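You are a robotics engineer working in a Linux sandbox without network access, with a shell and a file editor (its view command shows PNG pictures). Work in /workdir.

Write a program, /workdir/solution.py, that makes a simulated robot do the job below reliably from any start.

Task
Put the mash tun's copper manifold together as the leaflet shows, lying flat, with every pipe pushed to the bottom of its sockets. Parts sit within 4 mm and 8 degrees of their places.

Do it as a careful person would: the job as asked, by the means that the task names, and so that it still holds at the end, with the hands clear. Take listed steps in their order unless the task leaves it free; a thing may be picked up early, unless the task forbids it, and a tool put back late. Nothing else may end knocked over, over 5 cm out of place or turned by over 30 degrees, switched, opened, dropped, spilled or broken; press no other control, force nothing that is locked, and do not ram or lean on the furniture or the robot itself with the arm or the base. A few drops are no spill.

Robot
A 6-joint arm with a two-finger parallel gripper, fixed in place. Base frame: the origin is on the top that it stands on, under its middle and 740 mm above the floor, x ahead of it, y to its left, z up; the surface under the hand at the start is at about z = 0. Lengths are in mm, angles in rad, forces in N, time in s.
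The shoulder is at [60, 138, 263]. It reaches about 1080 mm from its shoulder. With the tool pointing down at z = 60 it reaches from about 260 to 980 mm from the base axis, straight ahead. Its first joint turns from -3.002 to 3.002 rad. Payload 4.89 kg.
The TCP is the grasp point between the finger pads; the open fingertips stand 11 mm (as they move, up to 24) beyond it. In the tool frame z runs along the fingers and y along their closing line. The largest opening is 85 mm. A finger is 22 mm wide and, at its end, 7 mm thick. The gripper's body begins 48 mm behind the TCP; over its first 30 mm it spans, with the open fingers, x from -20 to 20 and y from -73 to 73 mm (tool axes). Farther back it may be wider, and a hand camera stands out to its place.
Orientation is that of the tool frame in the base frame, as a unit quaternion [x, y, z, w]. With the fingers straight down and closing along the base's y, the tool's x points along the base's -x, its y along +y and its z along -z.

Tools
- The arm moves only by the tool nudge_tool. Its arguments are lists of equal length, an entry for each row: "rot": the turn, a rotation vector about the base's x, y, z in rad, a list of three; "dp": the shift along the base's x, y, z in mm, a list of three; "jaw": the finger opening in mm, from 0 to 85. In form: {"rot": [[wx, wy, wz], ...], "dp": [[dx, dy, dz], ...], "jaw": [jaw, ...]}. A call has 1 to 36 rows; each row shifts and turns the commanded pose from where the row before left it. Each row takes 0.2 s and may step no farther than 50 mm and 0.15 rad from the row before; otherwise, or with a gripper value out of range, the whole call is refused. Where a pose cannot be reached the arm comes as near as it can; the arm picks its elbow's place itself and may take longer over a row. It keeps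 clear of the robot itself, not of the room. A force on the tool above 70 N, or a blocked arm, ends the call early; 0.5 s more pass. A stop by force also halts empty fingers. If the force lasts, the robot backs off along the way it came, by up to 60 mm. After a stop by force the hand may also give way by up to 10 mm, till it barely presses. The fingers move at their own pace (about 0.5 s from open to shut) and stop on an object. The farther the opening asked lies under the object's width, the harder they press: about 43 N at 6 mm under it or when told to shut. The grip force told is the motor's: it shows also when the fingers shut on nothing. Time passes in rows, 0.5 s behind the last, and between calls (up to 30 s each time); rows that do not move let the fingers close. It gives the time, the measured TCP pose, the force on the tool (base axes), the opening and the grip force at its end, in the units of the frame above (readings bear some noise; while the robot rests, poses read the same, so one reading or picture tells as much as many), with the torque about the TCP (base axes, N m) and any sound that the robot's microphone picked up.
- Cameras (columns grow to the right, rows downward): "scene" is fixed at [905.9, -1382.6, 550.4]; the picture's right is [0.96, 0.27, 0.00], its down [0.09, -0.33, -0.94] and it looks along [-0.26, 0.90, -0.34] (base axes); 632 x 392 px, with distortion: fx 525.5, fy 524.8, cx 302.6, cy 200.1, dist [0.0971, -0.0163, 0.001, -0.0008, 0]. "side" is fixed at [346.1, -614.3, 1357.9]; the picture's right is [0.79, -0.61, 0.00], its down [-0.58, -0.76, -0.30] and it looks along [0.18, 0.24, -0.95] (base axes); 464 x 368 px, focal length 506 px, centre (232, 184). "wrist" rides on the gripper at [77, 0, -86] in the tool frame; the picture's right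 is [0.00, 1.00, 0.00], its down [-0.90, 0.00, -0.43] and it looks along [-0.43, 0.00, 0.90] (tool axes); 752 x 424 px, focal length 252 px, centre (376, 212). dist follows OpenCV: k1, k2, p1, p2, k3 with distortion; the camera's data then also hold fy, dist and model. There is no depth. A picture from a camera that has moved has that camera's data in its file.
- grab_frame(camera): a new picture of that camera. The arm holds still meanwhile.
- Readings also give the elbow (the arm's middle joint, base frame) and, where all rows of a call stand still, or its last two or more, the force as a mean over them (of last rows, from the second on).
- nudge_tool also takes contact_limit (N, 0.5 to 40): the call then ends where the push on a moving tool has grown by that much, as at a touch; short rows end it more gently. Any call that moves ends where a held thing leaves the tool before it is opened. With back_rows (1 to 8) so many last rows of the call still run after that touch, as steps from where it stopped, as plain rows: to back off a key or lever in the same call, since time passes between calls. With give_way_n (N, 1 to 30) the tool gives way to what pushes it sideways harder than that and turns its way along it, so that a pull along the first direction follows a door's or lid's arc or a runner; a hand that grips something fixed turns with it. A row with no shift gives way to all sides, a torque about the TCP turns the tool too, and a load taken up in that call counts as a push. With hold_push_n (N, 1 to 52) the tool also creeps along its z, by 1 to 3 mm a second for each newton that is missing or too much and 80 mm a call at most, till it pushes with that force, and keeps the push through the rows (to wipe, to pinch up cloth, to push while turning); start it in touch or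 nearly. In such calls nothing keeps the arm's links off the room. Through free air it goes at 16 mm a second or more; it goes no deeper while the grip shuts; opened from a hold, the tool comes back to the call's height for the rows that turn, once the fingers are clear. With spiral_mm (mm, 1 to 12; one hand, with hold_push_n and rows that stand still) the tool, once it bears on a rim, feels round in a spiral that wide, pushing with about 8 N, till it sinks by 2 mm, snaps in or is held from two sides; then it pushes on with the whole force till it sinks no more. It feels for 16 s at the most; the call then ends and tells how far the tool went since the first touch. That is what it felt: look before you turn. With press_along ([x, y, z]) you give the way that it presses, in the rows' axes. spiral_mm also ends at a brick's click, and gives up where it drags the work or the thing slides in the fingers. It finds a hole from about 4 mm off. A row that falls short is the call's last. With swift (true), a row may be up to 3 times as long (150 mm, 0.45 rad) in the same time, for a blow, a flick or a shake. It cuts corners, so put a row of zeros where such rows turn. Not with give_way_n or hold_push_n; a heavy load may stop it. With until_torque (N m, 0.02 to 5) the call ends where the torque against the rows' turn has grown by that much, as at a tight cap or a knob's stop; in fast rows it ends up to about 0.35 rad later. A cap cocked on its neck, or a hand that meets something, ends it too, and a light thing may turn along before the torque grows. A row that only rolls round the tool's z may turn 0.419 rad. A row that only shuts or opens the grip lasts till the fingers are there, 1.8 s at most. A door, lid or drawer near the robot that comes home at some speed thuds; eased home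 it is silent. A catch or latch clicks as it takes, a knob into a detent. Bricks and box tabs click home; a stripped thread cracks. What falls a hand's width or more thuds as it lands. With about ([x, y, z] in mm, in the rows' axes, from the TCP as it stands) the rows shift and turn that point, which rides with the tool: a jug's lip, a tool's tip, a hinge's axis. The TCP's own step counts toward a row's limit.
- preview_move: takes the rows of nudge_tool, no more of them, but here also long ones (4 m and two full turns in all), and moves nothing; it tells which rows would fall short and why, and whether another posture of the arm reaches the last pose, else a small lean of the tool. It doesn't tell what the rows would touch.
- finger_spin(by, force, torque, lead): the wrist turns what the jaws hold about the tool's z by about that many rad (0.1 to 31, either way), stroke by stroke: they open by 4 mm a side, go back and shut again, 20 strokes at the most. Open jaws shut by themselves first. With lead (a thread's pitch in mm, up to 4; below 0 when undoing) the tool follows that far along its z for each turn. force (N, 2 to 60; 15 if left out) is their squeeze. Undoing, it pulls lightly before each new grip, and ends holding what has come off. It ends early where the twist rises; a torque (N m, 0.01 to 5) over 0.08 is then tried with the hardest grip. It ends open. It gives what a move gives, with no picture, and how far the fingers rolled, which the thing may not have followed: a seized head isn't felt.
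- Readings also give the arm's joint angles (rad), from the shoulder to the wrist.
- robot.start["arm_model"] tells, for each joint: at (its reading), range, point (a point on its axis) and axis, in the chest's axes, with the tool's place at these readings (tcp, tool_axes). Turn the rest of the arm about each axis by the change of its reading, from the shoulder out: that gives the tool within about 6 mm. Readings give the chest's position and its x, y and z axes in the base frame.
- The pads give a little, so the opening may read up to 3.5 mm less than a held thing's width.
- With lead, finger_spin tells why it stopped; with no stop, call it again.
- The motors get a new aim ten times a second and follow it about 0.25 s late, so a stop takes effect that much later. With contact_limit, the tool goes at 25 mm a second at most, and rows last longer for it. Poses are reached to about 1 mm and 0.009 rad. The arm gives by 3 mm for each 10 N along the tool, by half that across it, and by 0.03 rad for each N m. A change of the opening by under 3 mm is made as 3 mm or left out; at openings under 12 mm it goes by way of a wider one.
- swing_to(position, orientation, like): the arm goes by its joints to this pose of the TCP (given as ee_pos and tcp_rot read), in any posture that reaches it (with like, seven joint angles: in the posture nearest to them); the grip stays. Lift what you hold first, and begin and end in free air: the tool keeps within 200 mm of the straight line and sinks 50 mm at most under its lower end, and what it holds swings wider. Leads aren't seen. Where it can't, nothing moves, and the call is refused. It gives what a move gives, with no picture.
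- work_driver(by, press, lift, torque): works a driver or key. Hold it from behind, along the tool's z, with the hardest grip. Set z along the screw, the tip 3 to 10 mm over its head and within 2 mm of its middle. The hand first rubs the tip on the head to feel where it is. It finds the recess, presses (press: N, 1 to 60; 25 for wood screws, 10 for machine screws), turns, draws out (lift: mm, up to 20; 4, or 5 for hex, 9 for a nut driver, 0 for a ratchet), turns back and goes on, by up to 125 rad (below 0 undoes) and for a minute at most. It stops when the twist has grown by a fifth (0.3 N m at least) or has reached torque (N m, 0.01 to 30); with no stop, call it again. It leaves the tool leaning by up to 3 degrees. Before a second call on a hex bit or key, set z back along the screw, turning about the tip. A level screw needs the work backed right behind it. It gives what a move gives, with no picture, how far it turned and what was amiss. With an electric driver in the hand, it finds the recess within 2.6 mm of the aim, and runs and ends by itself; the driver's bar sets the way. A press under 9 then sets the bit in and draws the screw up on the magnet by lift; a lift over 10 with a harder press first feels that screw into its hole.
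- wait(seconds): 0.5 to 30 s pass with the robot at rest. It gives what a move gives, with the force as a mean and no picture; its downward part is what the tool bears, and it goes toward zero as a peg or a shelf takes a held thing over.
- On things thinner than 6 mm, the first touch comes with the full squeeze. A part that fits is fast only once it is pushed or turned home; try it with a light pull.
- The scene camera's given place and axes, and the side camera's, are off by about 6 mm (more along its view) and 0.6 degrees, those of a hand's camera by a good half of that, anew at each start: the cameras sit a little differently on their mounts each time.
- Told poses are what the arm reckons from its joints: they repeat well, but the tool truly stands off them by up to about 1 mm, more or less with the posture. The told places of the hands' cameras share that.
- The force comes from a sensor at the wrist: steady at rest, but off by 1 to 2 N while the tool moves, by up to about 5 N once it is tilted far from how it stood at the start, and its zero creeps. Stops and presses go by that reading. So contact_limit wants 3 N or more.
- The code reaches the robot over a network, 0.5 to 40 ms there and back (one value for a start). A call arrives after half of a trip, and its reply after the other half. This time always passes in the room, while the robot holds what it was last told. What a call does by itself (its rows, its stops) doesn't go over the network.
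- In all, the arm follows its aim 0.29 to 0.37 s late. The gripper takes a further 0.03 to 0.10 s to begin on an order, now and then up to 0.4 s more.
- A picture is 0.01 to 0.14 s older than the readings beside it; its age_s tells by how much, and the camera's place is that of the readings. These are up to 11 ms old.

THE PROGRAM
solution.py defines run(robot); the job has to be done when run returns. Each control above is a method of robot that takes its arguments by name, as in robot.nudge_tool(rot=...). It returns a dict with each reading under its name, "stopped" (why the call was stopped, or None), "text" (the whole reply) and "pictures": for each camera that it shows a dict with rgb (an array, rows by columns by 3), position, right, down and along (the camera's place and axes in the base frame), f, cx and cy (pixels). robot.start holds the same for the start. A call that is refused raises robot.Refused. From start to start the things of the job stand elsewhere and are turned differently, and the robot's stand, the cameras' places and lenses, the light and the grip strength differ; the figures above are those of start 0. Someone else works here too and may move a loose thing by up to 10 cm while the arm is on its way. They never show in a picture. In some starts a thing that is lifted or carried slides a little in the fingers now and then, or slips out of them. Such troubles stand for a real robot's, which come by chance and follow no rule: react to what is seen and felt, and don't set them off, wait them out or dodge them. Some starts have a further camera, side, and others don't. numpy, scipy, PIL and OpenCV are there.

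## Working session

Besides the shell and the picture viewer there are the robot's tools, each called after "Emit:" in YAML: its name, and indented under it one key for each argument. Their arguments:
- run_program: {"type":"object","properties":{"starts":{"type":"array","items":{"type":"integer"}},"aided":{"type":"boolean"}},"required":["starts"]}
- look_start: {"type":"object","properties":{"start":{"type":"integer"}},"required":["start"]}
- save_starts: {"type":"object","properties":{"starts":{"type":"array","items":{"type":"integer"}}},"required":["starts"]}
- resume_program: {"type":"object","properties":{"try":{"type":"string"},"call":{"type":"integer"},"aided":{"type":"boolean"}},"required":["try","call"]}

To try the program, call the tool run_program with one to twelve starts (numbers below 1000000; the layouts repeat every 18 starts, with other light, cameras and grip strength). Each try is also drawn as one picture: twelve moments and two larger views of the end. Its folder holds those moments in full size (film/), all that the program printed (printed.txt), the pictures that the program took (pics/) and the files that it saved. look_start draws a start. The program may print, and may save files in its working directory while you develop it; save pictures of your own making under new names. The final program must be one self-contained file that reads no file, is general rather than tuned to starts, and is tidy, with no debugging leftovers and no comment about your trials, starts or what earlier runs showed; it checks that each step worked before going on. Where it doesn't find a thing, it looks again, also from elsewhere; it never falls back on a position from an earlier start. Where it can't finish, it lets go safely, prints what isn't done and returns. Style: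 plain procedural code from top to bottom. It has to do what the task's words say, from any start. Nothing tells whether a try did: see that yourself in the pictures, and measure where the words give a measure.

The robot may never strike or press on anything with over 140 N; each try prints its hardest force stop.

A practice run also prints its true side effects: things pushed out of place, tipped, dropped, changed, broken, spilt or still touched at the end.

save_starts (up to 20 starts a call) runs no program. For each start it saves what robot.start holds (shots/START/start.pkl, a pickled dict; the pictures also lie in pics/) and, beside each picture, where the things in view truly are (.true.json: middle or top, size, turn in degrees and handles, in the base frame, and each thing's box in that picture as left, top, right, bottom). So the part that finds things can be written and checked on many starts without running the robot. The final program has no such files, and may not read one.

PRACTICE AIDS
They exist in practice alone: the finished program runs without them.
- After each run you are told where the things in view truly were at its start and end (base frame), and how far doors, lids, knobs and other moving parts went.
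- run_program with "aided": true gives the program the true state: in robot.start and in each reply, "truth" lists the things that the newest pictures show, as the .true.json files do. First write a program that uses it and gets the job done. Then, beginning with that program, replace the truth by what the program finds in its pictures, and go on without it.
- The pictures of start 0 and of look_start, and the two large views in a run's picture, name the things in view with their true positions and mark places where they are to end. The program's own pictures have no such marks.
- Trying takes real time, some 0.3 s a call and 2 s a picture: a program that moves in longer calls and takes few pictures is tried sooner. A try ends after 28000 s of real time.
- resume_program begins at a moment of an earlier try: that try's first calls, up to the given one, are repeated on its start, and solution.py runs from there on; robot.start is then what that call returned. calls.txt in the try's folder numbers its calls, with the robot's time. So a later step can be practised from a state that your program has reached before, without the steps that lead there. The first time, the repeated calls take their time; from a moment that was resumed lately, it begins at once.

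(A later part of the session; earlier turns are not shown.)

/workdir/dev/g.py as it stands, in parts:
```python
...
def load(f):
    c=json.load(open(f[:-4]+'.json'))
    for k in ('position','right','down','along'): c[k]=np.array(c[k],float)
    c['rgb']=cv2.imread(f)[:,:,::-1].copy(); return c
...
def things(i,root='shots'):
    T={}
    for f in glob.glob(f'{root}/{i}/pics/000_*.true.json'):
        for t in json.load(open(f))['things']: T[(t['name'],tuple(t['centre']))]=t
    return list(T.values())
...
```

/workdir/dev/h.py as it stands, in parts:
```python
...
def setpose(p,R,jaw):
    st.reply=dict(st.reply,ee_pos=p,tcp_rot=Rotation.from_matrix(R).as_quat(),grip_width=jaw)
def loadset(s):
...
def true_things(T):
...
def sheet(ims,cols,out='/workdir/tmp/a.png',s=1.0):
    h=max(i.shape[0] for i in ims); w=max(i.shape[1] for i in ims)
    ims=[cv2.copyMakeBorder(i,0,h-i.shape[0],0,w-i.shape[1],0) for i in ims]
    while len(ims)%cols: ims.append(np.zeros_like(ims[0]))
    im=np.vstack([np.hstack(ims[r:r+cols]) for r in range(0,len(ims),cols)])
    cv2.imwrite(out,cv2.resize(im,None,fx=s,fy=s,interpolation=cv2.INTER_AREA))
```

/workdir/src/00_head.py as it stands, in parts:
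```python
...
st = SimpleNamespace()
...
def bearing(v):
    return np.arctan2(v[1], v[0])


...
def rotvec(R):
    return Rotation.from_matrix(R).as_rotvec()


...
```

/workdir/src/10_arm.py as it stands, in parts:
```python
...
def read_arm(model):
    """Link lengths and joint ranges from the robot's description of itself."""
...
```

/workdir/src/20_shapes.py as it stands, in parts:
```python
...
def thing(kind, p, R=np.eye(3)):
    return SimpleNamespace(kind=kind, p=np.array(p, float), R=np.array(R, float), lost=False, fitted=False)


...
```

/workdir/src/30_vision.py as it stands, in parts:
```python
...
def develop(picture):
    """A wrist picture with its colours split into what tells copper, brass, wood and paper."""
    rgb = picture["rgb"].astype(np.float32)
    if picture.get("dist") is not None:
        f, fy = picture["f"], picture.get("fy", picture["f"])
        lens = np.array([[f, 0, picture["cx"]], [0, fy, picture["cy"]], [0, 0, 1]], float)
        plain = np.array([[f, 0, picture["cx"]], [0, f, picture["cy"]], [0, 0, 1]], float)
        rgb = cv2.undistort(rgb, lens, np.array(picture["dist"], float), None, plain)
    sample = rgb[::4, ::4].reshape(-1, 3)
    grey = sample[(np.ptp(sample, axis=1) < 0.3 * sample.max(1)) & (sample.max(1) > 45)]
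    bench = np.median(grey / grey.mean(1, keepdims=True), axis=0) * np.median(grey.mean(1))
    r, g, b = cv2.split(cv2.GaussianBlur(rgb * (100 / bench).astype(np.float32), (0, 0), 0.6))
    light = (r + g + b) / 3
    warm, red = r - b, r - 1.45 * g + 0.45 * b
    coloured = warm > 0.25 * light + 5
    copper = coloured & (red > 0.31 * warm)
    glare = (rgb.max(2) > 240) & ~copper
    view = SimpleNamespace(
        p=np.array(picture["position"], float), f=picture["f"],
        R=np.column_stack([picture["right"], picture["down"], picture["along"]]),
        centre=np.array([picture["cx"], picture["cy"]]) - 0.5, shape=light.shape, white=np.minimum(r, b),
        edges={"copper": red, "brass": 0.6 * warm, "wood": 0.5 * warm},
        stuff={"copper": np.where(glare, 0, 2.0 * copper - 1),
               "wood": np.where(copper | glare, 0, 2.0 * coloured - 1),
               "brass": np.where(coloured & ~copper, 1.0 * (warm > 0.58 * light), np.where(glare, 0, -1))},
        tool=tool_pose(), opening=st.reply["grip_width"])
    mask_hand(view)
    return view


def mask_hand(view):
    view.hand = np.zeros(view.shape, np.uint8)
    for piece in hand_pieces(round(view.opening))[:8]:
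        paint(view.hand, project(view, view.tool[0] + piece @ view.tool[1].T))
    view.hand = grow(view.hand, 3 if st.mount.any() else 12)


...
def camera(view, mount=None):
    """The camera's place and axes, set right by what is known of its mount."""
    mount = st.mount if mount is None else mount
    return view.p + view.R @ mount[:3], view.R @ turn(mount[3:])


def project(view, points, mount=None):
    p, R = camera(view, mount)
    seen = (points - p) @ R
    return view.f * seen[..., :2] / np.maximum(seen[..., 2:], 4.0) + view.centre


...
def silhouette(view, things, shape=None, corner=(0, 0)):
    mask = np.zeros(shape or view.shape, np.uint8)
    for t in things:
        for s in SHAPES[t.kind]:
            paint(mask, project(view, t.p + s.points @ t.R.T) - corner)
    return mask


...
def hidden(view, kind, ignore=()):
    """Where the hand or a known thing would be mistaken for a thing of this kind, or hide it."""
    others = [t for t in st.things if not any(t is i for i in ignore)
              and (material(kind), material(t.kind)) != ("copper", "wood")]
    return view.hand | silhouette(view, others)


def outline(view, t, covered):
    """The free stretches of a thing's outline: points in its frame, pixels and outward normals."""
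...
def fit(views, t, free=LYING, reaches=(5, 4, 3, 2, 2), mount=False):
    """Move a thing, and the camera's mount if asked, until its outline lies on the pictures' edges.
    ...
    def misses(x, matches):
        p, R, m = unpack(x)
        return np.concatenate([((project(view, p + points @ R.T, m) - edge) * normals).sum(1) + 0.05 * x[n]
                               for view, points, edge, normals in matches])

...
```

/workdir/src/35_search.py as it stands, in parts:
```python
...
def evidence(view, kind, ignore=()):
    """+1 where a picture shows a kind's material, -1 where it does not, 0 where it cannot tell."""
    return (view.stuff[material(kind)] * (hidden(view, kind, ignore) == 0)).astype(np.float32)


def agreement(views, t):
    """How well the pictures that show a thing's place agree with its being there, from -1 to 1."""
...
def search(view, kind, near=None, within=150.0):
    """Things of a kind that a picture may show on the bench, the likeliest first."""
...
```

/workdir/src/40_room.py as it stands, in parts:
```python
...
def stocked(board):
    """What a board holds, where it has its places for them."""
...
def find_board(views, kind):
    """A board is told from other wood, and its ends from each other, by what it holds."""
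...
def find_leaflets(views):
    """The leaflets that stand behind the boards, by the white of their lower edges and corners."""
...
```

Emit:
run_program:
  starts: [0,2,3,5,6,7,8,10,12,14,15,17]

```text
start 0: the program ran to its end; ended at 27 s after 17 calls; force stops 0; side effects: none; picture: runs/012_start0/film.png
truly, at the start (base frame, mm): four-way tee middle [677.0, -368.0, 22.0], turned -180.0 degrees; drilled pipe middle [450.0, -37.0, 17.0], turned -45.0 degrees; stop end middle [364.0, -123.0, 19.0], turned -45.0 degrees; drilled pipe middle [485.0, -72.0, 17.0], turned -45.0 degrees; stop end middle [400.0, -159.0, 19.0], turned -45.0 degrees; drilled pipe middle [521.0, -108.0, 17.0], turned -45.0 degrees; stop end middle [435.0, -194.0, 19.0], turned -45.0 degrees; short pipe middle [781.0, -350.0, 17.0], turned 45.0 degrees; elbow middle [558.0, -347.0, 13.0], turned -70.0 degrees; short pipe middle [816.0, -315.0, 17.0], turned 45.0 degrees; elbow middle [711.0, -476.0, 13.0], turned 51.0 degrees; riser pipe middle [881.0, -380.0, 59.0], turned -45.0 degrees; hose tail middle [945.0, -312.0, 26.0], turned 83.0 degrees; fluted roller middle [344.0, 145.0, 23.0], turned -135.0 degrees; grist tray middle [309.0, -9.0, 20.0], turned -45.0 degrees; crank middle [241.0, 63.0, 11.0], turned 45.0 degrees
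truly, at the end (base frame, mm): four-way tee middle [677.0, -368.0, 22.0], turned -180.0 degrees; drilled pipe middle [450.0, -37.0, 17.0], turned -45.0 degrees; stop end middle [364.0, -123.0, 19.0], turned -45.0 degrees; drilled pipe middle [485.0, -72.0, 17.0], turned -45.0 degrees; stop end middle [400.0, -159.0, 19.0], turned -45.0 degrees; drilled pipe middle [521.0, -108.0, 17.0], turned -45.0 degrees; stop end middle [435.0, -194.0, 19.0], turned -45.0 degrees; short pipe middle [781.0, -350.0, 17.0], turned 45.0 degrees; elbow middle [558.0, -347.0, 13.0], turned -70.0 degrees; short pipe middle [816.0, -315.0, 17.0], turned 45.0 degrees; elbow middle [711.0, -476.0, 13.0], turned 51.0 degrees; riser pipe middle [881.0, -380.0, 59.0], turned -45.0 degrees; hose tail middle [945.0, -312.0, 26.0], turned 83.0 degrees; scorched impeller middle [990.0, -537.0, 14.0], turned -45.0 degrees; thumb nut middle [912.0, -573.0, 7.0], turned -45.0 degrees; thumb nut middle [948.0, -608.0, 7.0], turned -45.0 degrees
 26.7 survey [-1.7 -4.9  0.4] [-0.3 -0.1 -0.3] leafl[191.1 113.    0. ]1.6 leafl[817.7 122.3   0. ]-0.5 leafl[-516.1  122.7    0. ]-0.1 tee[350.  -80.3  13. ]-136.4 elbow[ 240.6 -132.2   13. ]-23.5 elbow[ 438.  -134.7   13. ]96.6 hose [494.6 156.2  26. ]46.6

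start 2: the program crashed; ended at 49 s after 25 calls; force stops 0; side effects: none; picture: runs/012_start2/film.png
truly, at the start (base frame, mm): four-way tee middle [669.0, -424.0, 22.0], turned 45.0 degrees; drilled pipe middle [415.0, 69.0, 17.0], turned -45.0 degrees; stop end middle [329.0, -17.0, 19.0], turned -45.0 degrees; drilled pipe middle [450.0, 34.0, 17.0], turned -45.0 degrees; stop end middle [364.0, -53.0, 19.0], turned -45.0 degrees; drilled pipe middle [485.0, -1.0, 17.0], turned -45.0 degrees; stop end middle [400.0, -88.0, 19.0], turned -45.0 degrees; short pipe middle [746.0, -244.0, 17.0], turned 45.0 degrees; elbow middle [533.0, -70.0, 13.0], turned 109.0 degrees; short pipe middle [781.0, -209.0, 17.0], turned 45.0 degrees; elbow middle [635.0, -211.0, 13.0], turned 129.0 degrees; riser pipe middle [846.0, -274.0, 59.0], turned -45.0 degrees; hose tail middle [846.0, -374.0, 26.0], turned -113.0 degrees
truly, at the end (base frame, mm): four-way tee middle [669.0, -424.0, 22.0], turned 45.0 degrees; drilled pipe middle [415.0, 69.0, 17.0], turned -45.0 degrees; stop end middle [329.0, -17.0, 19.0], turned -45.0 degrees; drilled pipe middle [450.0, 34.0, 17.0], turned -45.0 degrees; stop end middle [364.0, -53.0, 19.0], turned -45.0 degrees; drilled pipe middle [485.0, -1.0, 17.0], turned -45.0 degrees; stop end middle [400.0, -88.0, 19.0], turned -45.0 degrees; short pipe middle [746.0, -244.0, 17.0], turned 45.0 degrees; elbow middle [533.0, -70.0, 13.0], turned 109.0 degrees; short pipe middle [781.0, -209.0, 17.0], turned 45.0 degrees; elbow middle [635.0, -211.0, 13.0], turned 129.0 degrees; riser pipe middle [846.0, -274.0, 59.0], turned -45.0 degrees; hose tail middle [846.0, -374.0, 26.0], turned -113.0 degrees; thumb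 nut middle [877.0, -467.0, 7.0], turned -45.0 degrees; scorched impeller middle [955.0, -431.0, 14.0], turned -45.0 degrees; thumb nut middle [912.0, -502.0, 7.0], turned -45.0 degrees
Traceback (most recent call last):
  File "solution.py", line 778, in run
    _run(robot)
    ~~~~^^^^^^^
  File "solution.py", line 746, in run
    survey()
    ~~~~~~^^
  File "solution.py", line 737, in survey
    raise Trouble("not to be seen: " + ", ".join(wanted))
<run_path>.Trouble: not to be seen: hose tail

start 3: the program ran to its end; ended at 21 s after 15 calls; force stops 0; side effects: none; picture: runs/012_start3/film.png
truly, at the start (base frame, mm): four-way tee middle [587.0, -218.0, 22.0], turned -27.0 degrees; drilled pipe middle [450.0, -37.0, 17.0], turned -45.0 degrees; stop end middle [364.0, -123.0, 19.0], turned -45.0 degrees; drilled pipe middle [485.0, -72.0, 17.0], turned -45.0 degrees; stop end middle [400.0, -159.0, 19.0], turned -45.0 degrees; drilled pipe middle [521.0, -108.0, 17.0], turned -45.0 degrees; stop end middle [435.0, -194.0, 19.0], turned -45.0 degrees; short pipe middle [781.0, -350.0, 17.0], turned 45.0 degrees; elbow middle [708.0, -519.0, 13.0], turned 63.0 degrees; short pipe middle [816.0, -315.0, 17.0], turned 45.0 degrees; elbow middle [618.0, -320.0, 13.0], turned 96.0 degrees; riser pipe middle [881.0, -380.0, 59.0], turned -45.0 degrees; hose tail middle [748.0, -449.0, 26.0], turned -153.0 degrees; leaflet middle [748.0, -54.0, 133.0], turned -44.0 degrees; grist tray middle [309.0, -9.0, 20.0], turned -45.0 degrees
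truly, at the end (base frame, mm): four-way tee middle [587.0, -218.0, 22.0], turned -27.0 degrees; drilled pipe middle [450.0, -37.0, 17.0], turned -45.0 degrees; stop end middle [364.0, -123.0, 19.0], turned -45.0 degrees; drilled pipe middle [485.0, -72.0, 17.0], turned -45.0 degrees; stop end middle [400.0, -159.0, 19.0], turned -45.0 degrees; drilled pipe middle [521.0, -108.0, 17.0], turned -45.0 degrees; stop end middle [435.0, -194.0, 19.0], turned -45.0 degrees; short pipe middle [781.0, -350.0, 17.0], turned 45.0 degrees; elbow middle [708.0, -519.0, 13.0], turned 63.0 degrees; short pipe middle [816.0, -315.0, 17.0], turned 45.0 degrees; elbow middle [618.0, -320.0, 13.0], turned 96.0 degrees; riser pipe middle [881.0, -380.0, 59.0], turned -45.0 degrees; hose tail middle [748.0, -449.0, 26.0], turned -153.0 degrees; thumb nut middle [912.0, -573.0, 7.0], turned -45.0 degrees; impeller middle [877.0, -650.0, 14.0], turned -45.0 degrees; thumb nut middle [948.0, -608.0, 7.0], turned -45.0 degrees
 21.0 survey [ 1.6  2.5 -5. ] [-0.5  0.3 -0.4] leafl[175.1 102.9   0. ]1.2 leafl[819.6 123.    0. ]-0.3 leafl[-513.   122.4    0. ]-0.6 tee[172.  -22.2  13. ]17.2 elbow[ 467.6 -167.9   13. ]106.9 elbow[269.7 -92.4  13. ]140.7 hose [451.2 -80.1  26. ]49.7

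start 5: the program ran to its end; ended at 22 s after 15 calls; force stops 0; side effects: none; picture: runs/012_start5/film.png
truly, at the start (base frame, mm): four-way tee middle [470.0, -362.0, 22.0], turned -50.0 degrees; drilled pipe middle [485.0, -1.0, 17.0], turned -45.0 degrees; stop end middle [400.0, -88.0, 19.0], turned -45.0 degrees; drilled pipe middle [521.0, -37.0, 17.0], turned -45.0 degrees; stop end middle [435.0, -123.0, 19.0], turned -45.0 degrees; drilled pipe middle [556.0, -72.0, 17.0], turned -45.0 degrees; stop end middle [470.0, -159.0, 19.0], turned -45.0 degrees; short pipe middle [816.0, -315.0, 17.0], turned 45.0 degrees; elbow middle [960.0, -393.0, 13.0], turned 41.0 degrees; short pipe middle [852.0, -280.0, 17.0], turned 45.0 degrees; elbow middle [549.0, -205.0, 13.0], turned 46.0 degrees; riser pipe middle [916.0, -345.0, 59.0], turned -45.0 degrees; hose tail middle [671.0, -356.0, 26.0], turned 158.0 degrees
truly, at the end (base frame, mm): four-way tee middle [470.0, -362.0, 22.0], turned -50.0 degrees; drilled pipe middle [485.0, -1.0, 17.0], turned -45.0 degrees; stop end middle [400.0, -88.0, 19.0], turned -45.0 degrees; drilled pipe middle [521.0, -37.0, 17.0], turned -45.0 degrees; stop end middle [435.0, -123.0, 19.0], turned -45.0 degrees; drilled pipe middle [556.0, -72.0, 17.0], turned -45.0 degrees; stop end middle [470.0, -159.0, 19.0], turned -45.0 degrees; short pipe middle [816.0, -315.0, 17.0], turned 45.0 degrees; elbow middle [960.0, -393.0, 13.0], turned 41.0 degrees; short pipe middle [852.0, -280.0, 17.0], turned 45.0 degrees; elbow middle [549.0, -205.0, 13.0], turned 46.0 degrees; riser pipe middle [916.0, -345.0, 59.0], turned -45.0 degrees; hose tail middle [671.0, -356.0, 26.0], turned 158.0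 degrees; thumb nut middle [948.0, -537.0, 7.0], turned -45.0 degrees; impeller middle [912.0, -615.0, 14.0], turned -45.0 degrees; thumb nut middle [983.0, -573.0, 7.0], turned -45.0 degrees
 22.1 survey [ 0.7 -0.9 -3.4] [ 0.1 -0.   0. ] leafl[229.6 127.9   0. ]0.9 leafl[819.4 124.3   0. ]-0.6 leafl[-515.9  122.9    0. ]-0.1 tee[ 195.1 -256.6   13. ]-3.9 elbow[552.4  50.3  13. ]88.3 elbow[ 131.2 -106.2   13. ]90.6 hose [ 332.5 -118.5   26. ]44.6

start 6: the program ran to its end; ended at 31 s after 19 calls; force stops 0; side effects: none; picture: runs/012_start6/film.png
truly, at the start (base frame, mm): four-way tee middle [760.0, -235.0, 22.0], turned -35.0 degrees; drilled pipe middle [485.0, -2.0, 17.0], turned -45.0 degrees; stop end middle [400.0, -88.0, 19.0], turned -45.0 degrees; drilled pipe middle [521.0, -37.0, 17.0], turned -45.0 degrees; stop end middle [435.0, -124.0, 19.0], turned -45.0 degrees; drilled pipe middle [556.0, -72.0, 17.0], turned -45.0 degrees; stop end middle [470.0, -159.0, 19.0], turned -45.0 degrees; short pipe middle [816.0, -315.0, 17.0], turned 45.0 degrees; elbow middle [555.0, -159.0, 13.0], turned -35.0 degrees; short pipe middle [852.0, -280.0, 17.0], turned 45.0 degrees; elbow middle [789.0, -452.0, 13.0], turned 137.0 degrees; riser pipe middle [916.0, -345.0, 59.0], turned -45.0 degrees; hose tail middle [616.0, -339.0, 26.0], turned 54.0 degrees; fluted roller middle [379.0, 180.0, 23.0], turned -135.0 degrees; grist tray middle [345.0, 27.0, 20.0], turned -45.0 degrees; crank middle [277.0, 98.0, 11.0], turned 45.0 degrees
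truly, at the end (base frame, mm): four-way tee middle [760.0, -235.0, 22.0], turned -35.0 degrees; drilled pipe middle [485.0, -2.0, 17.0], turned -45.0 degrees; stop end middle [400.0, -88.0, 19.0], turned -45.0 degrees; drilled pipe middle [521.0, -37.0, 17.0], turned -45.0 degrees; stop end middle [435.0, -124.0, 19.0], turned -45.0 degrees; drilled pipe middle [556.0, -72.0, 17.0], turned -45.0 degrees; stop end middle [470.0, -159.0, 19.0], turned -45.0 degrees; short pipe middle [816.0, -315.0, 17.0], turned 45.0 degrees; elbow middle [555.0, -159.0, 13.0], turned -35.0 degrees; short pipe middle [852.0, -280.0, 17.0], turned 45.0 degrees; elbow middle [789.0, -452.0, 13.0], turned 137.0 degrees; riser pipe middle [916.0, -345.0, 59.0], turned -45.0 degrees; hose tail middle [616.0, -339.0, 26.0], turned 54.0 degrees
 30.7 survey [ 0.6 -3.6 -0.7] [ 0.3 -0.3 -0. ] leafl[817.3 123.2   0. ]-0.3 leafl[167.8  99.4   0. ]0.7 leafl[-514.9  122.4    0. ]-0.0 tee[307.3  37.6  13. ]10.5 elbow[ 99.5 -55.3  13. ]10.2 elbow[ 491.6 -109.6   13. ]-175.9 hose [ 279.8 -144.6   26. ]37.8

start 7: the program ran to its end; ended at 21 s after 15 calls; force stops 0; side effects: none; picture: runs/012_start7/film.png
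truly, at the start (base frame, mm): four-way tee middle [430.0, -241.0, 22.0], turned -146.0 degrees; drilled pipe middle [521.0, -37.0, 17.0], turned -45.0 degrees; stop end middle [435.0, -123.0, 19.0], turned -45.0 degrees; drilled pipe middle [556.0, -72.0, 17.0], turned -45.0 degrees; stop end middle [470.0, -159.0, 19.0], turned -45.0 degrees; drilled pipe middle [591.0, -108.0, 17.0], turned -45.0 degrees; stop end middle [506.0, -194.0, 19.0], turned -45.0 degrees; short pipe middle [852.0, -350.0, 17.0], turned 45.0 degrees; elbow middle [984.0, -488.0, 13.0], turned -84.0 degrees; short pipe middle [887.0, -315.0, 17.0], turned 45.0 degrees; elbow middle [746.0, -259.0, 13.0], turned -60.0 degrees; riser pipe middle [952.0, -380.0, 59.0], turned -45.0 degrees; hose tail middle [811.0, -506.0, 26.0], turned -78.0 degrees; leaflet middle [802.0, -41.0, 133.0], turned -45.0 degrees; grist tray middle [380.0, -9.0, 20.0], turned -45.0 degrees; fluted roller middle [415.0, 145.0, 23.0], turned -135.0 degrees
truly, at the end (base frame, mm): four-way tee middle [430.0, -241.0, 22.0], turned -146.0 degrees; drilled pipe middle [521.0, -37.0, 17.0], turned -45.0 degrees; stop end middle [435.0, -123.0, 19.0], turned -45.0 degrees; drilled pipe middle [556.0, -72.0, 17.0], turned -45.0 degrees; stop end middle [470.0, -159.0, 19.0], turned -45.0 degrees; drilled pipe middle [591.0, -108.0, 17.0], turned -45.0 degrees; stop end middle [506.0, -194.0, 19.0], turned -45.0 degrees; short pipe middle [852.0, -350.0, 17.0], turned 45.0 degrees; elbow middle [984.0, -488.0, 13.0], turned -84.0 degrees; short pipe middle [887.0, -315.0, 17.0], turned 45.0 degrees; elbow middle [746.0, -259.0, 13.0], turned -60.0 degrees; riser pipe middle [952.0, -380.0, 59.0], turned -45.0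 degrees; hose tail middle [811.0, -506.0, 26.0], turned -78.0 degrees; thumb nut middle [983.0, -573.0, 7.0], turned -45.0 degrees; impeller middle [948.0, -650.0, 14.0], turned -45.0 degrees; thumb nut middle [1018.0, -608.0, 7.0], turned -45.0 degrees
 21.0 survey [ 0.5  0.7 -3.1] [0.2 0.3 0. ] leafl[150.3 100.1   0. ]-0.4 leafl[818.4 122.6   0. ]-0.5 leafl[-515.   122.4    0. ]-0.2 tee[  37.7 -210.3   13. ]-100.3 elbow[595.9  20.7  13. ]-37.9 elbow[260.   12.3  13. ]-15.5 hose [ 487.4 -126.5   26. ]52.9

start 8: the program ran to its end; ended at 21 s after 15 calls; force stops 0; side effects: none; picture: runs/012_start8/film.png
truly, at the start (base frame, mm): four-way tee middle [500.0, -123.0, 22.0], turned -166.0 degrees; drilled pipe middle [415.0, 69.0, 17.0], turned -45.0 degrees; stop end middle [329.0, -17.0, 19.0], turned -45.0 degrees; drilled pipe middle [450.0, 34.0, 17.0], turned -45.0 degrees; stop end middle [364.0, -53.0, 19.0], turned -45.0 degrees; drilled pipe middle [485.0, -1.0, 17.0], turned -45.0 degrees; stop end middle [400.0, -88.0, 19.0], turned -45.0 degrees; short pipe middle [746.0, -244.0, 17.0], turned 45.0 degrees; elbow middle [658.0, -155.0, 13.0], turned -18.0 degrees; short pipe middle [781.0, -209.0, 17.0], turned 45.0 degrees; elbow middle [580.0, -185.0, 13.0], turned -122.0 degrees; riser pipe middle [846.0, -274.0, 59.0], turned -45.0 degrees; hose tail middle [736.0, -310.0, 26.0], turned 117.0 degrees; leaflet middle [769.0, 21.0, 133.0], turned -46.0 degrees
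truly, at the end (base frame, mm): four-way tee middle [500.0, -123.0, 22.0], turned -166.0 degrees; drilled pipe middle [415.0, 69.0, 17.0], turned -45.0 degrees; stop end middle [329.0, -17.0, 19.0], turned -45.0 degrees; drilled pipe middle [450.0, 34.0, 17.0], turned -45.0 degrees; stop end middle [364.0, -53.0, 19.0], turned -45.0 degrees; drilled pipe middle [485.0, -1.0, 17.0], turned -45.0 degrees; stop end middle [400.0, -88.0, 19.0], turned -45.0 degrees; short pipe middle [746.0, -244.0, 17.0], turned 45.0 degrees; elbow middle [658.0, -155.0, 13.0], turned -18.0 degrees; short pipe middle [781.0, -209.0, 17.0], turned 45.0 degrees; elbow middle [580.0, -185.0, 13.0], turned -122.0 degrees; riser pipe middle [846.0, -274.0, 59.0], turned -45.0 degrees; hose tail middle [736.0, -310.0, 26.0], turned 117.0 degrees; thumb nut middle [877.0, -467.0, 7.0], turned -45.0 degrees; impeller middle [842.0, -544.0, 14.0], turned -45.0 degrees; thumb nut middle [912.0, -502.0, 7.0], turned -45.0 degrees
 21.4 survey [ 3.8 -1.1  0.7] [-0.  -0.5 -0.3] leafl[233.  122.8   0. ]-1.1 leafl[820.3 123.3   0. ]-0.5 leafl[-517.  115.    0.]2.9 tee[152.8 -79.2  13. ]-121.3 elbow[269.7  19.4  13. ]25.6 elbow[253.3 -53.   13. ]-76.1 hose [444.5 -41.4  26. ]50.7

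start 10: the program ran to its end; ended at 41 s after 23 calls; force stops 0; side effects: none; picture: runs/012_start10/film.png
truly, at the start (base frame, mm): four-way tee middle [777.0, -439.0, 22.0], turned 13.0 degrees; drilled pipe middle [485.0, -72.0, 17.0], turned -45.0 degrees; stop end middle [400.0, -159.0, 19.0], turned -45.0 degrees; drilled pipe middle [521.0, -108.0, 17.0], turned -45.0 degrees; stop end middle [435.0, -194.0, 19.0], turned -45.0 degrees; drilled pipe middle [556.0, -143.0, 17.0], turned -45.0 degrees; stop end middle [470.0, -230.0, 19.0], turned -45.0 degrees; short pipe middle [816.0, -386.0, 17.0], turned 45.0 degrees; elbow middle [592.0, -349.0, 13.0], turned 52.0 degrees; short pipe middle [852.0, -350.0, 17.0], turned 45.0 degrees; elbow middle [946.0, -527.0, 13.0], turned 6.0 degrees; riser pipe middle [916.0, -416.0, 59.0], turned -45.0 degrees; hose tail middle [674.0, -467.0, 26.0], turned 36.0 degrees; grist tray middle [345.0, -44.0, 20.0], turned -45.0 degrees; crank middle [277.0, 27.0, 11.0], turned 45.0 degrees; leaflet middle [808.0, -121.0, 133.0], turned -45.0 degrees
truly, at the end (base frame, mm): four-way tee middle [777.0, -439.0, 22.0], turned 13.0 degrees; drilled pipe middle [485.0, -72.0, 17.0], turned -45.0 degrees; stop end middle [400.0, -159.0, 19.0], turned -45.0 degrees; drilled pipe middle [521.0, -108.0, 17.0], turned -45.0 degrees; stop end middle [435.0, -194.0, 19.0], turned -45.0 degrees; drilled pipe middle [556.0, -143.0, 17.0], turned -45.0 degrees; stop end middle [470.0, -230.0, 19.0], turned -45.0 degrees; short pipe middle [816.0, -386.0, 17.0], turned 45.0 degrees; elbow middle [592.0, -349.0, 13.0], turned 52.0 degrees; short pipe middle [852.0, -350.0, 17.0], turned 45.0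 degrees; elbow middle [946.0, -527.0, 13.0], turned 6.0 degrees; riser pipe middle [916.0, -416.0, 59.0], turned -45.0 degrees; hose tail middle [674.0, -467.0, 26.0], turned 36.0 degrees; leaflet middle [808.0, -121.0, 133.0], turned -45.0 degrees; grist tray middle [345.0, -44.0, 20.0], turned -45.0 degrees
 40.9 survey [ 0.9 -2.8  3.2] [ 0.  -0.2 -0.7] leafl[212.   99.9   0. ]0.5 leafl[819.3 123.2   0. ]-0.6 leafl[-516.5  121.4    0. ]0.9 tee[408.9 -48.7  13. ]58.2 elbow[ 214.4 -128.1   13. ]98.6 elbow[586.5   3.7  13. ]52.8 hose [ 362.6 -146.    26. ]46.9

start 12: the program ran to its end; ended at 22 s after 15 calls; force stops 0; side effects: none; picture: runs/012_start12/film.png
truly, at the start (base frame, mm): four-way tee middle [628.0, -409.0, 22.0], turned -25.0 degrees; drilled pipe middle [485.0, -1.0, 17.0], turned -45.0 degrees; stop end middle [400.0, -88.0, 19.0], turned -45.0 degrees; drilled pipe middle [521.0, -37.0, 17.0], turned -45.0 degrees; stop end middle [435.0, -123.0, 19.0], turned -45.0 degrees; drilled pipe middle [556.0, -72.0, 17.0], turned -45.0 degrees; stop end middle [470.0, -159.0, 19.0], turned -45.0 degrees; short pipe middle [816.0, -315.0, 17.0], turned 45.0 degrees; elbow middle [651.0, -133.0, 13.0], turned 139.0 degrees; short pipe middle [852.0, -280.0, 17.0], turned 45.0 degrees; elbow middle [901.0, -484.0, 13.0], turned 48.0 degrees; riser pipe middle [916.0, -345.0, 59.0], turned -45.0 degrees; hose tail middle [780.0, -579.0, 26.0], turned 86.0 degrees
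truly, at the end (base frame, mm): four-way tee middle [628.0, -409.0, 22.0], turned -25.0 degrees; drilled pipe middle [485.0, -1.0, 17.0], turned -45.0 degrees; stop end middle [400.0, -88.0, 19.0], turned -45.0 degrees; drilled pipe middle [521.0, -37.0, 17.0], turned -45.0 degrees; stop end middle [435.0, -123.0, 19.0], turned -45.0 degrees; drilled pipe middle [556.0, -72.0, 17.0], turned -45.0 degrees; stop end middle [470.0, -159.0, 19.0], turned -45.0 degrees; short pipe middle [816.0, -315.0, 17.0], turned 45.0 degrees; elbow middle [651.0, -133.0, 13.0], turned 139.0 degrees; short pipe middle [852.0, -280.0, 17.0], turned 45.0 degrees; elbow middle [901.0, -484.0, 13.0], turned 48.0 degrees; riser pipe middle [916.0, -345.0, 59.0], turned -45.0 degrees; hose tail middle [780.0, -579.0, 26.0], turned 86.0 degrees; thumb nut middle [948.0, -537.0, 7.0], turned -45.0 degrees; impeller middle [912.0, -615.0, 14.0], turned -45.0 degrees; thumb nut middle [983.0, -573.0, 7.0], turned -45.0 degrees
 22.2 survey [ 1.5 -0.5 -4.3] [ 0.1 -0.2 -0.6] leafl[247.5 102.2   0. ]0.7 leafl[819.9 123.1   0. ]-0.4 leafl[-512.6  124.9    0. ]-1.3 tee[ 336.6 -178.6   13. ]19.6 elbow[578.1 -55.   13. ]93.0 elbow[169.   16.5  13. ]-175.9 hose [ 567.5 -199.9   26. ]39.2

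start 14: the program ran to its end; ended at 29 s after 19 calls; force stops 0; side effects: none; picture: runs/012_start14/film.png
truly, at the start (base frame, mm): four-way tee middle [677.0, -280.0, 22.0], turned 39.0 degrees; drilled pipe middle [485.0, -72.0, 17.0], turned -45.0 degrees; stop end middle [400.0, -159.0, 19.0], turned -45.0 degrees; drilled pipe middle [521.0, -108.0, 17.0], turned -45.0 degrees; stop end middle [435.0, -194.0, 19.0], turned -45.0 degrees; drilled pipe middle [556.0, -143.0, 17.0], turned -45.0 degrees; stop end middle [470.0, -230.0, 19.0], turned -45.0 degrees; short pipe middle [816.0, -386.0, 17.0], turned 45.0 degrees; elbow middle [651.0, -403.0, 13.0], turned 76.0 degrees; short pipe middle [852.0, -351.0, 17.0], turned 45.0 degrees; elbow middle [510.0, -378.0, 13.0], turned -29.0 degrees; riser pipe middle [916.0, -416.0, 59.0], turned -45.0 degrees; hose tail middle [732.0, -383.0, 26.0], turned 59.0 degrees; fluted roller middle [379.0, 110.0, 23.0], turned -135.0 degrees; crank middle [277.0, 27.0, 11.0], turned 45.0 degrees; grist tray middle [345.0, -44.0, 20.0], turned -45.0 degrees
truly, at the end (base frame, mm): four-way tee middle [677.0, -280.0, 22.0], turned 39.0 degrees; drilled pipe middle [485.0, -72.0, 17.0], turned -45.0 degrees; stop end middle [400.0, -159.0, 19.0], turned -45.0 degrees; drilled pipe middle [521.0, -108.0, 17.0], turned -45.0 degrees; stop end middle [435.0, -194.0, 19.0], turned -45.0 degrees; drilled pipe middle [556.0, -143.0, 17.0], turned -45.0 degrees; stop end middle [470.0, -230.0, 19.0], turned -45.0 degrees; short pipe middle [816.0, -386.0, 17.0], turned 45.0 degrees; elbow middle [651.0, -403.0, 13.0], turned 76.0 degrees; short pipe middle [852.0, -351.0, 17.0], turned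 45.0 degrees; elbow middle [510.0, -378.0, 13.0], turned -29.0 degrees; riser pipe middle [916.0, -416.0, 59.0], turned -45.0 degrees; hose tail middle [732.0, -383.0, 26.0], turned 59.0 degrees
 29.4 survey [ 0.8 -2.3  9.6] [ 0.2 -0.1 -0. ] leafl[224.2 110.9   0. ]-1.9 leafl[818.6 123.3   0. ]-0.6 leafl[-514.9  122.7    0. ]-0.0 tee[223.5 -10.   13. ]84.3 hose [343.9 -45.2  26. ]42.6 elbow[ 297.2 -128.    13. ]120.6 elbow[ 171.7 -192.9   13. ]15.3

start 15: the program ran to its end; ended at 21 s after 15 calls; force stops 0; side effects: none; picture: runs/012_start15/film.png
truly, at the start (base frame, mm): four-way tee middle [644.0, -191.0, 22.0], turned 142.0 degrees; drilled pipe middle [485.0, -72.0, 17.0], turned -45.0 degrees; stop end middle [400.0, -159.0, 19.0], turned -45.0 degrees; drilled pipe middle [521.0, -108.0, 17.0], turned -45.0 degrees; stop end middle [435.0, -194.0, 19.0], turned -45.0 degrees; drilled pipe middle [556.0, -143.0, 17.0], turned -45.0 degrees; stop end middle [470.0, -230.0, 19.0], turned -45.0 degrees; short pipe middle [816.0, -386.0, 17.0], turned 45.0 degrees; elbow middle [877.0, -578.0, 13.0], turned -174.0 degrees; short pipe middle [852.0, -350.0, 17.0], turned 45.0 degrees; elbow middle [738.0, -239.0, 13.0], turned 105.0 degrees; riser pipe middle [916.0, -416.0, 59.0], turned -45.0 degrees; hose tail middle [657.0, -287.0, 26.0], turned -123.0 degrees; grist tray middle [345.0, -44.0, 20.0], turned -45.0 degrees; crank middle [277.0, 27.0, 11.0], turned 45.0 degrees
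truly, at the end (base frame, mm): four-way tee middle [644.0, -191.0, 22.0], turned 142.0 degrees; drilled pipe middle [485.0, -72.0, 17.0], turned -45.0 degrees; stop end middle [400.0, -159.0, 19.0], turned -45.0 degrees; drilled pipe middle [521.0, -108.0, 17.0], turned -45.0 degrees; stop end middle [435.0, -194.0, 19.0], turned -45.0 degrees; drilled pipe middle [556.0, -143.0, 17.0], turned -45.0 degrees; stop end middle [470.0, -230.0, 19.0], turned -45.0 degrees; short pipe middle [816.0, -386.0, 17.0], turned 45.0 degrees; elbow middle [877.0, -578.0, 13.0], turned -174.0 degrees; short pipe middle [852.0, -350.0, 17.0], turned 45.0 degrees; elbow middle [738.0, -239.0, 13.0], turned 105.0 degrees; riser pipe middle [916.0, -416.0, 59.0], turned -45.0 degrees; hose tail middle [657.0, -287.0, 26.0], turned -123.0 degrees; thumb nut middle [948.0, -608.0, 7.0], turned -45.0 degrees; impeller middle [912.0, -686.0, 14.0], turned -45.0 degrees; thumb nut middle [983.0, -643.0, 7.0], turned -45.0 degrees
 21.1 survey [-2.3  5.3 -0.8] [ 0.4 -0.2 -0.3] leafl[215.2 116.8   0. ]-2.3 leafl[820.  124.4   0. ]-0.4 leafl[-515.1  125.     0. ]-1.0 tee[146.   20.2  13. ]-173.2 elbow[249.3  50.3  13. ]150.5 elbow[596.7 -77.9  13. ]-129.9 hose [223.5 -30.1  26. ]46.6

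start 17: the program ran to its end; ended at 22 s after 15 calls; force stops 0; side effects: none; picture: runs/012_start17/film.png
truly, at the start (base frame, mm): four-way tee middle [774.0, -201.0, 22.0], turned -9.0 degrees; drilled pipe middle [485.0, -2.0, 17.0], turned -45.0 degrees; stop end middle [400.0, -88.0, 19.0], turned -45.0 degrees; drilled pipe middle [521.0, -37.0, 17.0], turned -45.0 degrees; stop end middle [435.0, -124.0, 19.0], turned -45.0 degrees; drilled pipe middle [556.0, -72.0, 17.0], turned -45.0 degrees; stop end middle [470.0, -159.0, 19.0], turned -45.0 degrees; short pipe middle [816.0, -315.0, 17.0], turned 45.0 degrees; elbow middle [996.0, -250.0, 13.0], turned 63.0 degrees; short pipe middle [852.0, -280.0, 17.0], turned 45.0 degrees; elbow middle [539.0, -380.0, 13.0], turned 7.0 degrees; riser pipe middle [916.0, -345.0, 59.0], turned -45.0 degrees; hose tail middle [720.0, -321.0, 26.0], turned 155.0 degrees; fluted roller middle [379.0, 180.0, 23.0], turned -135.0 degrees; leaflet middle [310.0, 480.0, 133.0], turned -45.0 degrees; crank middle [277.0, 98.0, 11.0], turned 45.0 degrees
truly, at the end (base frame, mm): four-way tee middle [774.0, -201.0, 22.0], turned -9.0 degrees; drilled pipe middle [485.0, -2.0, 17.0], turned -45.0 degrees; stop end middle [400.0, -88.0, 19.0], turned -45.0 degrees; drilled pipe middle [521.0, -37.0, 17.0], turned -45.0 degrees; stop end middle [435.0, -124.0, 19.0], turned -45.0 degrees; drilled pipe middle [556.0, -72.0, 17.0], turned -45.0 degrees; stop end middle [470.0, -159.0, 19.0], turned -45.0 degrees; short pipe middle [816.0, -315.0, 17.0], turned 45.0 degrees; elbow middle [996.0, -250.0, 13.0], turned 63.0 degrees; short pipe middle [852.0, -280.0, 17.0], turned 45.0 degrees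; elbow middle [539.0, -380.0, 13.0], turned 7.0 degrees; riser pipe middle [916.0, -345.0, 59.0], turned -45.0 degrees; hose tail middle [720.0, -321.0, 26.0], turned 155.0 degrees; thumb nut middle [948.0, -537.0, 7.0], turned -45.0 degrees; impeller middle [912.0, -615.0, 14.0], turned -45.0 degrees; thumb nut middle [983.0, -573.0, 7.0], turned -45.0 degrees
 21.7 survey [ 1.7 -3.8  0.9] [-0.  -0.1 -0.3] leafl[230.9 122.    0. ]1.0 leafl[818.7 123.3   0. ]-0.6 leafl[-512.1  124.6    0. ]-1.2 tee[289.7  71.1  13. ]37.2 elbow[ 244.2 -230.3   13. ]52.2 elbow[481.6 174.   13. ]107.2 hose [341.4 -59.4  26. ]46.9
```

```bash
cd /workdir; cat >> dev/h.py <<'E'
def log(*a): print(*a)
def Bb(p): return (np.asarray(p,float)-st.board.p)@st.board.R
def tell(t): return "%s%s%.1f"%(t.kind[:5],Bb(t.p).round(1),np.degrees(bearing(t.R[:,0]@st.board.R)))
def mkthings(L):
    out=[]
    for k,p,R,lost in L: t=thing(k,p,R); t.lost=lost; out.append(t)
    return out
def loadrun(d,which=None,final_mount=True):
    d='/workdir/runs/'+d
    D=pickle.load(open(d+'/log.pkl','rb')); files=sorted(glob.glob(d+'/pics/*_wrist.png'),key=lambda f:int(f.split('/')[-1].split('_')[0]))[1:]
    st.reply=D['start']; read_arm(st.reply['arm_model']); st.mount=D['mount']; st.things=mkthings(D['things']); st.board=st.things[0]; st.held=None; st.jaw=85
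    st.lens=np.array([77,0,-86.])
    views=[]
    for k,(x,f) in enumerate(zip(D['shots'],files)):
        if which is not None and k not in which: continue
        setpose(*x['pose'],x['jaw']); pic=dict(x['pic'],rgb=cv2.imread(f)[:,:,::-1].copy())
        v=develop(pic); v.rgb=pic['rgb']; v.shot=x; v.file=f; views.append(v)
    return views,D
E
cat > tmp/t5.py <<'E'
exec(open('/workdir/dev/h.py').read())
ims=[]
for s in (0,2,6,10,14,3,8):
    views,D=loadrun(f'012_start{s}'); tt=true_things(json.load(open(f'/workdir/shots/{s}/pics/000_scene.true.json'))['things'])
    st.things=[t for t in st.things if t.kind not in('tee','elbow','hose tail')]
    for t in tt:
        if t.kind not in('tee','elbow','hose tail'): continue
        out=[]
        for v in views[4:8]:
            c=search(v,t.kind,t.p,30)
            if not c: out.append('-'); continue
            c=c[0]; sup=fit([v],c); out.append('%.2f/%.2f/%.2f'%(agreement([v],c),agreement(views[4:7],c),fit([v],c,reaches=(2,))))
            if t.kind=='hose tail' and v is views[5] or t.kind=='elbow' and agreement([v],c)<0.75:
                x,y=project(v,c.p).astype(int); 
                if min(x,y)>25: ims.append(cv2.resize(v.rgb[y-25:y+25,x-25:x+25,::-1],None,fx=4,fy=4,interpolation=0)); ims.append(cv2.resize(np.dstack([((evidence(v,c.kind)[y-25:y+25,x-25:x+25]+1)*127).astype(np.uint8)]*2+[silhouette(v,[c])[y-25:y+25,x-25:x+25]*255]),None,fx=4,fy=4,interpolation=0))
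        print(s,t.kind[:5],*out)
sheet(ims[:18],6)
E
python3 tmp/t5.py
```

```text
0 tee 0.89/0.81/0.69 0.74/0.83/0.53 - -
0 elbow 0.88/0.89/0.52 0.91/0.88/0.65 - -
0 elbow 0.85/0.86/0.57 0.87/0.86/0.54 0.85/0.86/0.63 -
0 hose  - 0.65/0.68/0.40 0.73/0.70/0.38 0.71/0.69/0.51
2 tee 0.91/0.85/0.52 - 0.81/0.85/0.54 -
2 elbow 0.90/0.89/0.69 0.87/0.87/0.73 - -
2 elbow 0.88/0.89/0.48 0.89/0.90/0.52 - -
2 hose  0.79/0.74/0.36 0.76/0.77/0.45 0.72/0.72/0.43 0.85/0.76/0.44
6 tee 0.91/0.92/0.72 0.92/0.92/0.67 0.76/0.61/0.36 -
6 elbow 0.89/0.89/0.61 0.90/0.89/0.64 - -
6 elbow 0.84/0.83/0.63 0.83/0.84/0.55 0.88/0.86/0.54 -
6 hose  0.88/0.84/0.44 0.77/0.61/0.49 - -
10 tee 0.89/0.90/0.66 0.89/0.89/0.60 0.92/0.89/0.57 -
10 elbow 0.90/0.89/0.53 0.88/0.88/0.44 - -
10 elbow 0.88/0.87/0.72 0.87/0.87/0.58 0.86/0.85/0.63 0.85/0.85/0.47
10 hose  0.82/0.85/0.44 0.87/0.83/0.36 - -
14 tee 0.87/0.88/0.51 0.90/0.89/0.51 - -
14 elbow 0.87/0.89/0.47 0.89/0.87/0.48 - -
14 elbow 0.87/0.87/0.48 - - -
14 hose  0.79/0.75/0.48 0.99/0.86/0.63 0.86/0.86/0.46 -
3 tee 0.88/0.87/0.65 0.88/0.88/0.69 -
3 elbow 0.87/0.86/0.73 0.83/0.85/0.65 0.85/0.86/0.65
3 elbow 0.85/0.84/0.76 0.82/0.82/0.72 -
3 hose  0.78/0.83/0.68 0.82/0.81/0.43 0.90/0.82/0.48
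8 tee 0.90/0.91/0.63 0.90/0.88/0.71 -
8 elbow 0.90/0.89/0.62 0.89/0.89/0.56 -
8 elbow 0.86/0.87/0.53 0.88/0.86/0.62 -
8 hose  0.83/0.75/0.66 0.80/0.81/0.51 0.87/0.80/0.54
```

View /workdir/tmp/a.png

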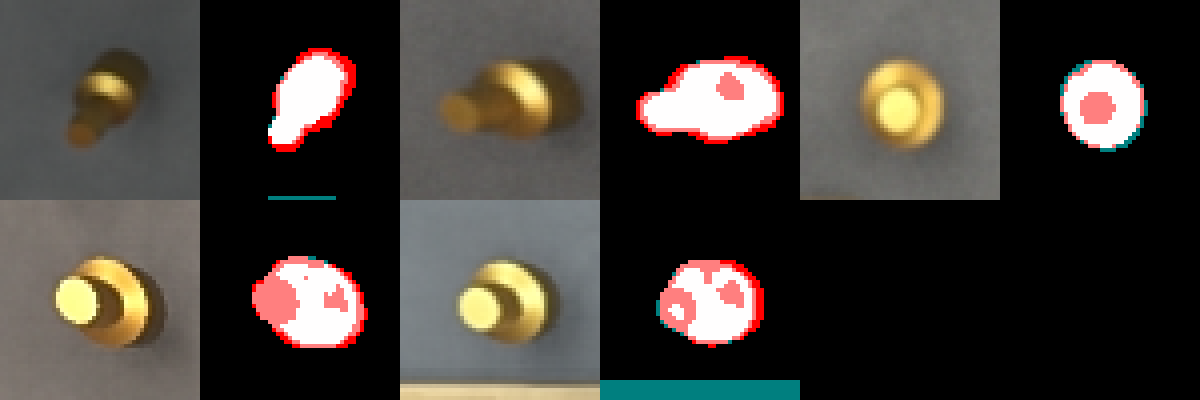

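```bash
cd /workdir; python3 - <<'E'
s=open('src/30_vision.py').read()
s=s.replace('''edges={"copper": red, "brass": 0.6 * warm, "wood": 0.5 * warm},''','''edges={"copper": 120 * red / (light + 15), "brass": 70 * warm / (light + 15), "wood": 0.5 * warm},''')
s=s.replace("0.05 * x[n]","0.3 * x[n]")
open('src/30_vision.py','w').write(s)
E
cat > tmp/t6.py <<'E'
exec(open('/workdir/dev/h.py').read())
from collections import defaultdict
S=defaultdict(list)
for s in (1,4,9,11,13,16):
    views,T=loadset(s); tt=true_things(T)
    b=find_board(views[:1],'long board'); st.board=b; st.things=[b]+stocked(b)
    fit([v for v in views if v.tag!='close'],b,reaches=(14,10,6,4,3,2,2),mount=True)
    for v in views: mask_hand(v)
    st.things=[b]+find_leaflets([v for v in views if v.tag!='close'])+tt
    for v in views:
        for t in tt:
            d=np.linalg.norm(camera(v)[0]-t.p)
            if d>520 or len(outline(v,t,hidden(v,t.kind,[t]))[0])<30: continue
            p,R=t.p,t.R; sup=fit([v],t)
            if sup>0: S[t.kind,d<260].append((sup,t.bias,t.bias*d/252,np.median(abs(t.miss))*1.48,np.linalg.norm(t.p-p),abs(np.degrees(rotvec(t.R@R.T)[2])),agreement([v],t)))
            t.p,t.R=p,R
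for k in sorted(S):
    a=np.array(S[k]); print(k,len(a),'med',np.median(a,0),'worst sup %.2f err %.1f yaw %.1f agr %.2f'%(a[:,0].min(),a[:,4].max(),a[:,5].max(),a[:,6].min()))
E
python3 tmp/t6.py
```

```text
Traceback (most recent call last):
  File "/workdir/tmp/t6.py", line 14, in <module>
    p,R=t.p,t.R; sup=fit([v],t)
                     ~~~^^^^^^^
  File "/workdir/src/30_vision.py", line 163, in fit
    offsets = edge_offsets(view.edges[material(t.kind)], pixels, normals, reach)
                           ~~~~~~~~~~^^^^^^^^^^^^^^^^^^
KeyError: 'paper'
```

```bash
cd /workdir; sed -i "s/tt=true_things(T)\$/tt=[t for t in true_things(T) if t.kind!='leaflet']/" tmp/t6.py; python3 tmp/t6.py
```

```text
('drilled pipe', np.False_) 109 med [ 0.78 -0.25 -0.4   0.22  1.27  0.11  0.95] worst sup 0.56 err 5.7 yaw 1.7 agr 0.23
('drilled pipe', np.True_) 56 med [ 0.71 -0.41 -0.34  0.22  0.72  0.07  0.96] worst sup 0.53 err 2.2 yaw 0.5 agr 0.89
('elbow', np.False_) 55 med [ 0.64 -0.13 -0.22  0.36  1.49  0.81  0.87] worst sup 0.45 err 5.2 yaw 7.6 agr 0.30
('elbow', np.True_) 13 med [ 0.62 -0.14 -0.12  0.42  0.85  0.6   0.93] worst sup 0.55 err 2.2 yaw 2.1 agr 0.13
('hose tail', np.False_) 25 med [ 0.65 -0.15 -0.24  0.36  1.42  1.52  0.85] worst sup 0.50 err 5.0 yaw 9.9 agr 0.46
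('hose tail', np.True_) 12 med [ 0.61 -0.07 -0.06  0.36  1.22  2.46  0.88] worst sup 0.41 err 3.7 yaw 7.6 agr 0.84
('riser', np.False_) 27 med [ 0.54 -0.26 -0.47  0.25  2.51  1.64  0.77] worst sup 0.27 err 11.1 yaw 4.9 agr 0.14
('riser', np.True_) 6 med [ 0.45 -0.32 -0.31  0.42  1.44  6.23  0.72] worst sup 0.43 err 2.1 yaw 11.0 agr 0.65
('short pipe', np.False_) 53 med [ 0.77 -0.41 -0.61  0.21  1.12  0.24  0.92] worst sup 0.48 err 4.6 yaw 4.5 agr 0.22
('short pipe', np.True_) 14 med [ 0.7  -0.38 -0.35  0.26  1.15  0.2   0.94] worst sup 0.49 err 2.5 yaw 0.6 agr 0.91
('stop end', np.False_) 91 med [ 0.69 -0.14 -0.22  0.37  1.41  2.14  0.88] worst sup 0.38 err 5.3 yaw 11.6 agr 0.42
('stop end', np.True_) 63 med [ 0.65 -0.18 -0.13  0.41  1.09  0.41  0.92] worst sup 0.46 err 2.2 yaw 12.3 agr 0.44
('tee', np.False_) 29 med [ 0.59 -0.16 -0.22  0.4   1.35  0.65  0.9 ] worst sup 0.38 err 4.8 yaw 5.8 agr 0.24
('tee', np.True_) 17 med [ 0.63 -0.02 -0.02  0.46  0.92  0.19  0.94] worst sup 0.46 err 2.3 yaw 1.3 agr 0.19
```

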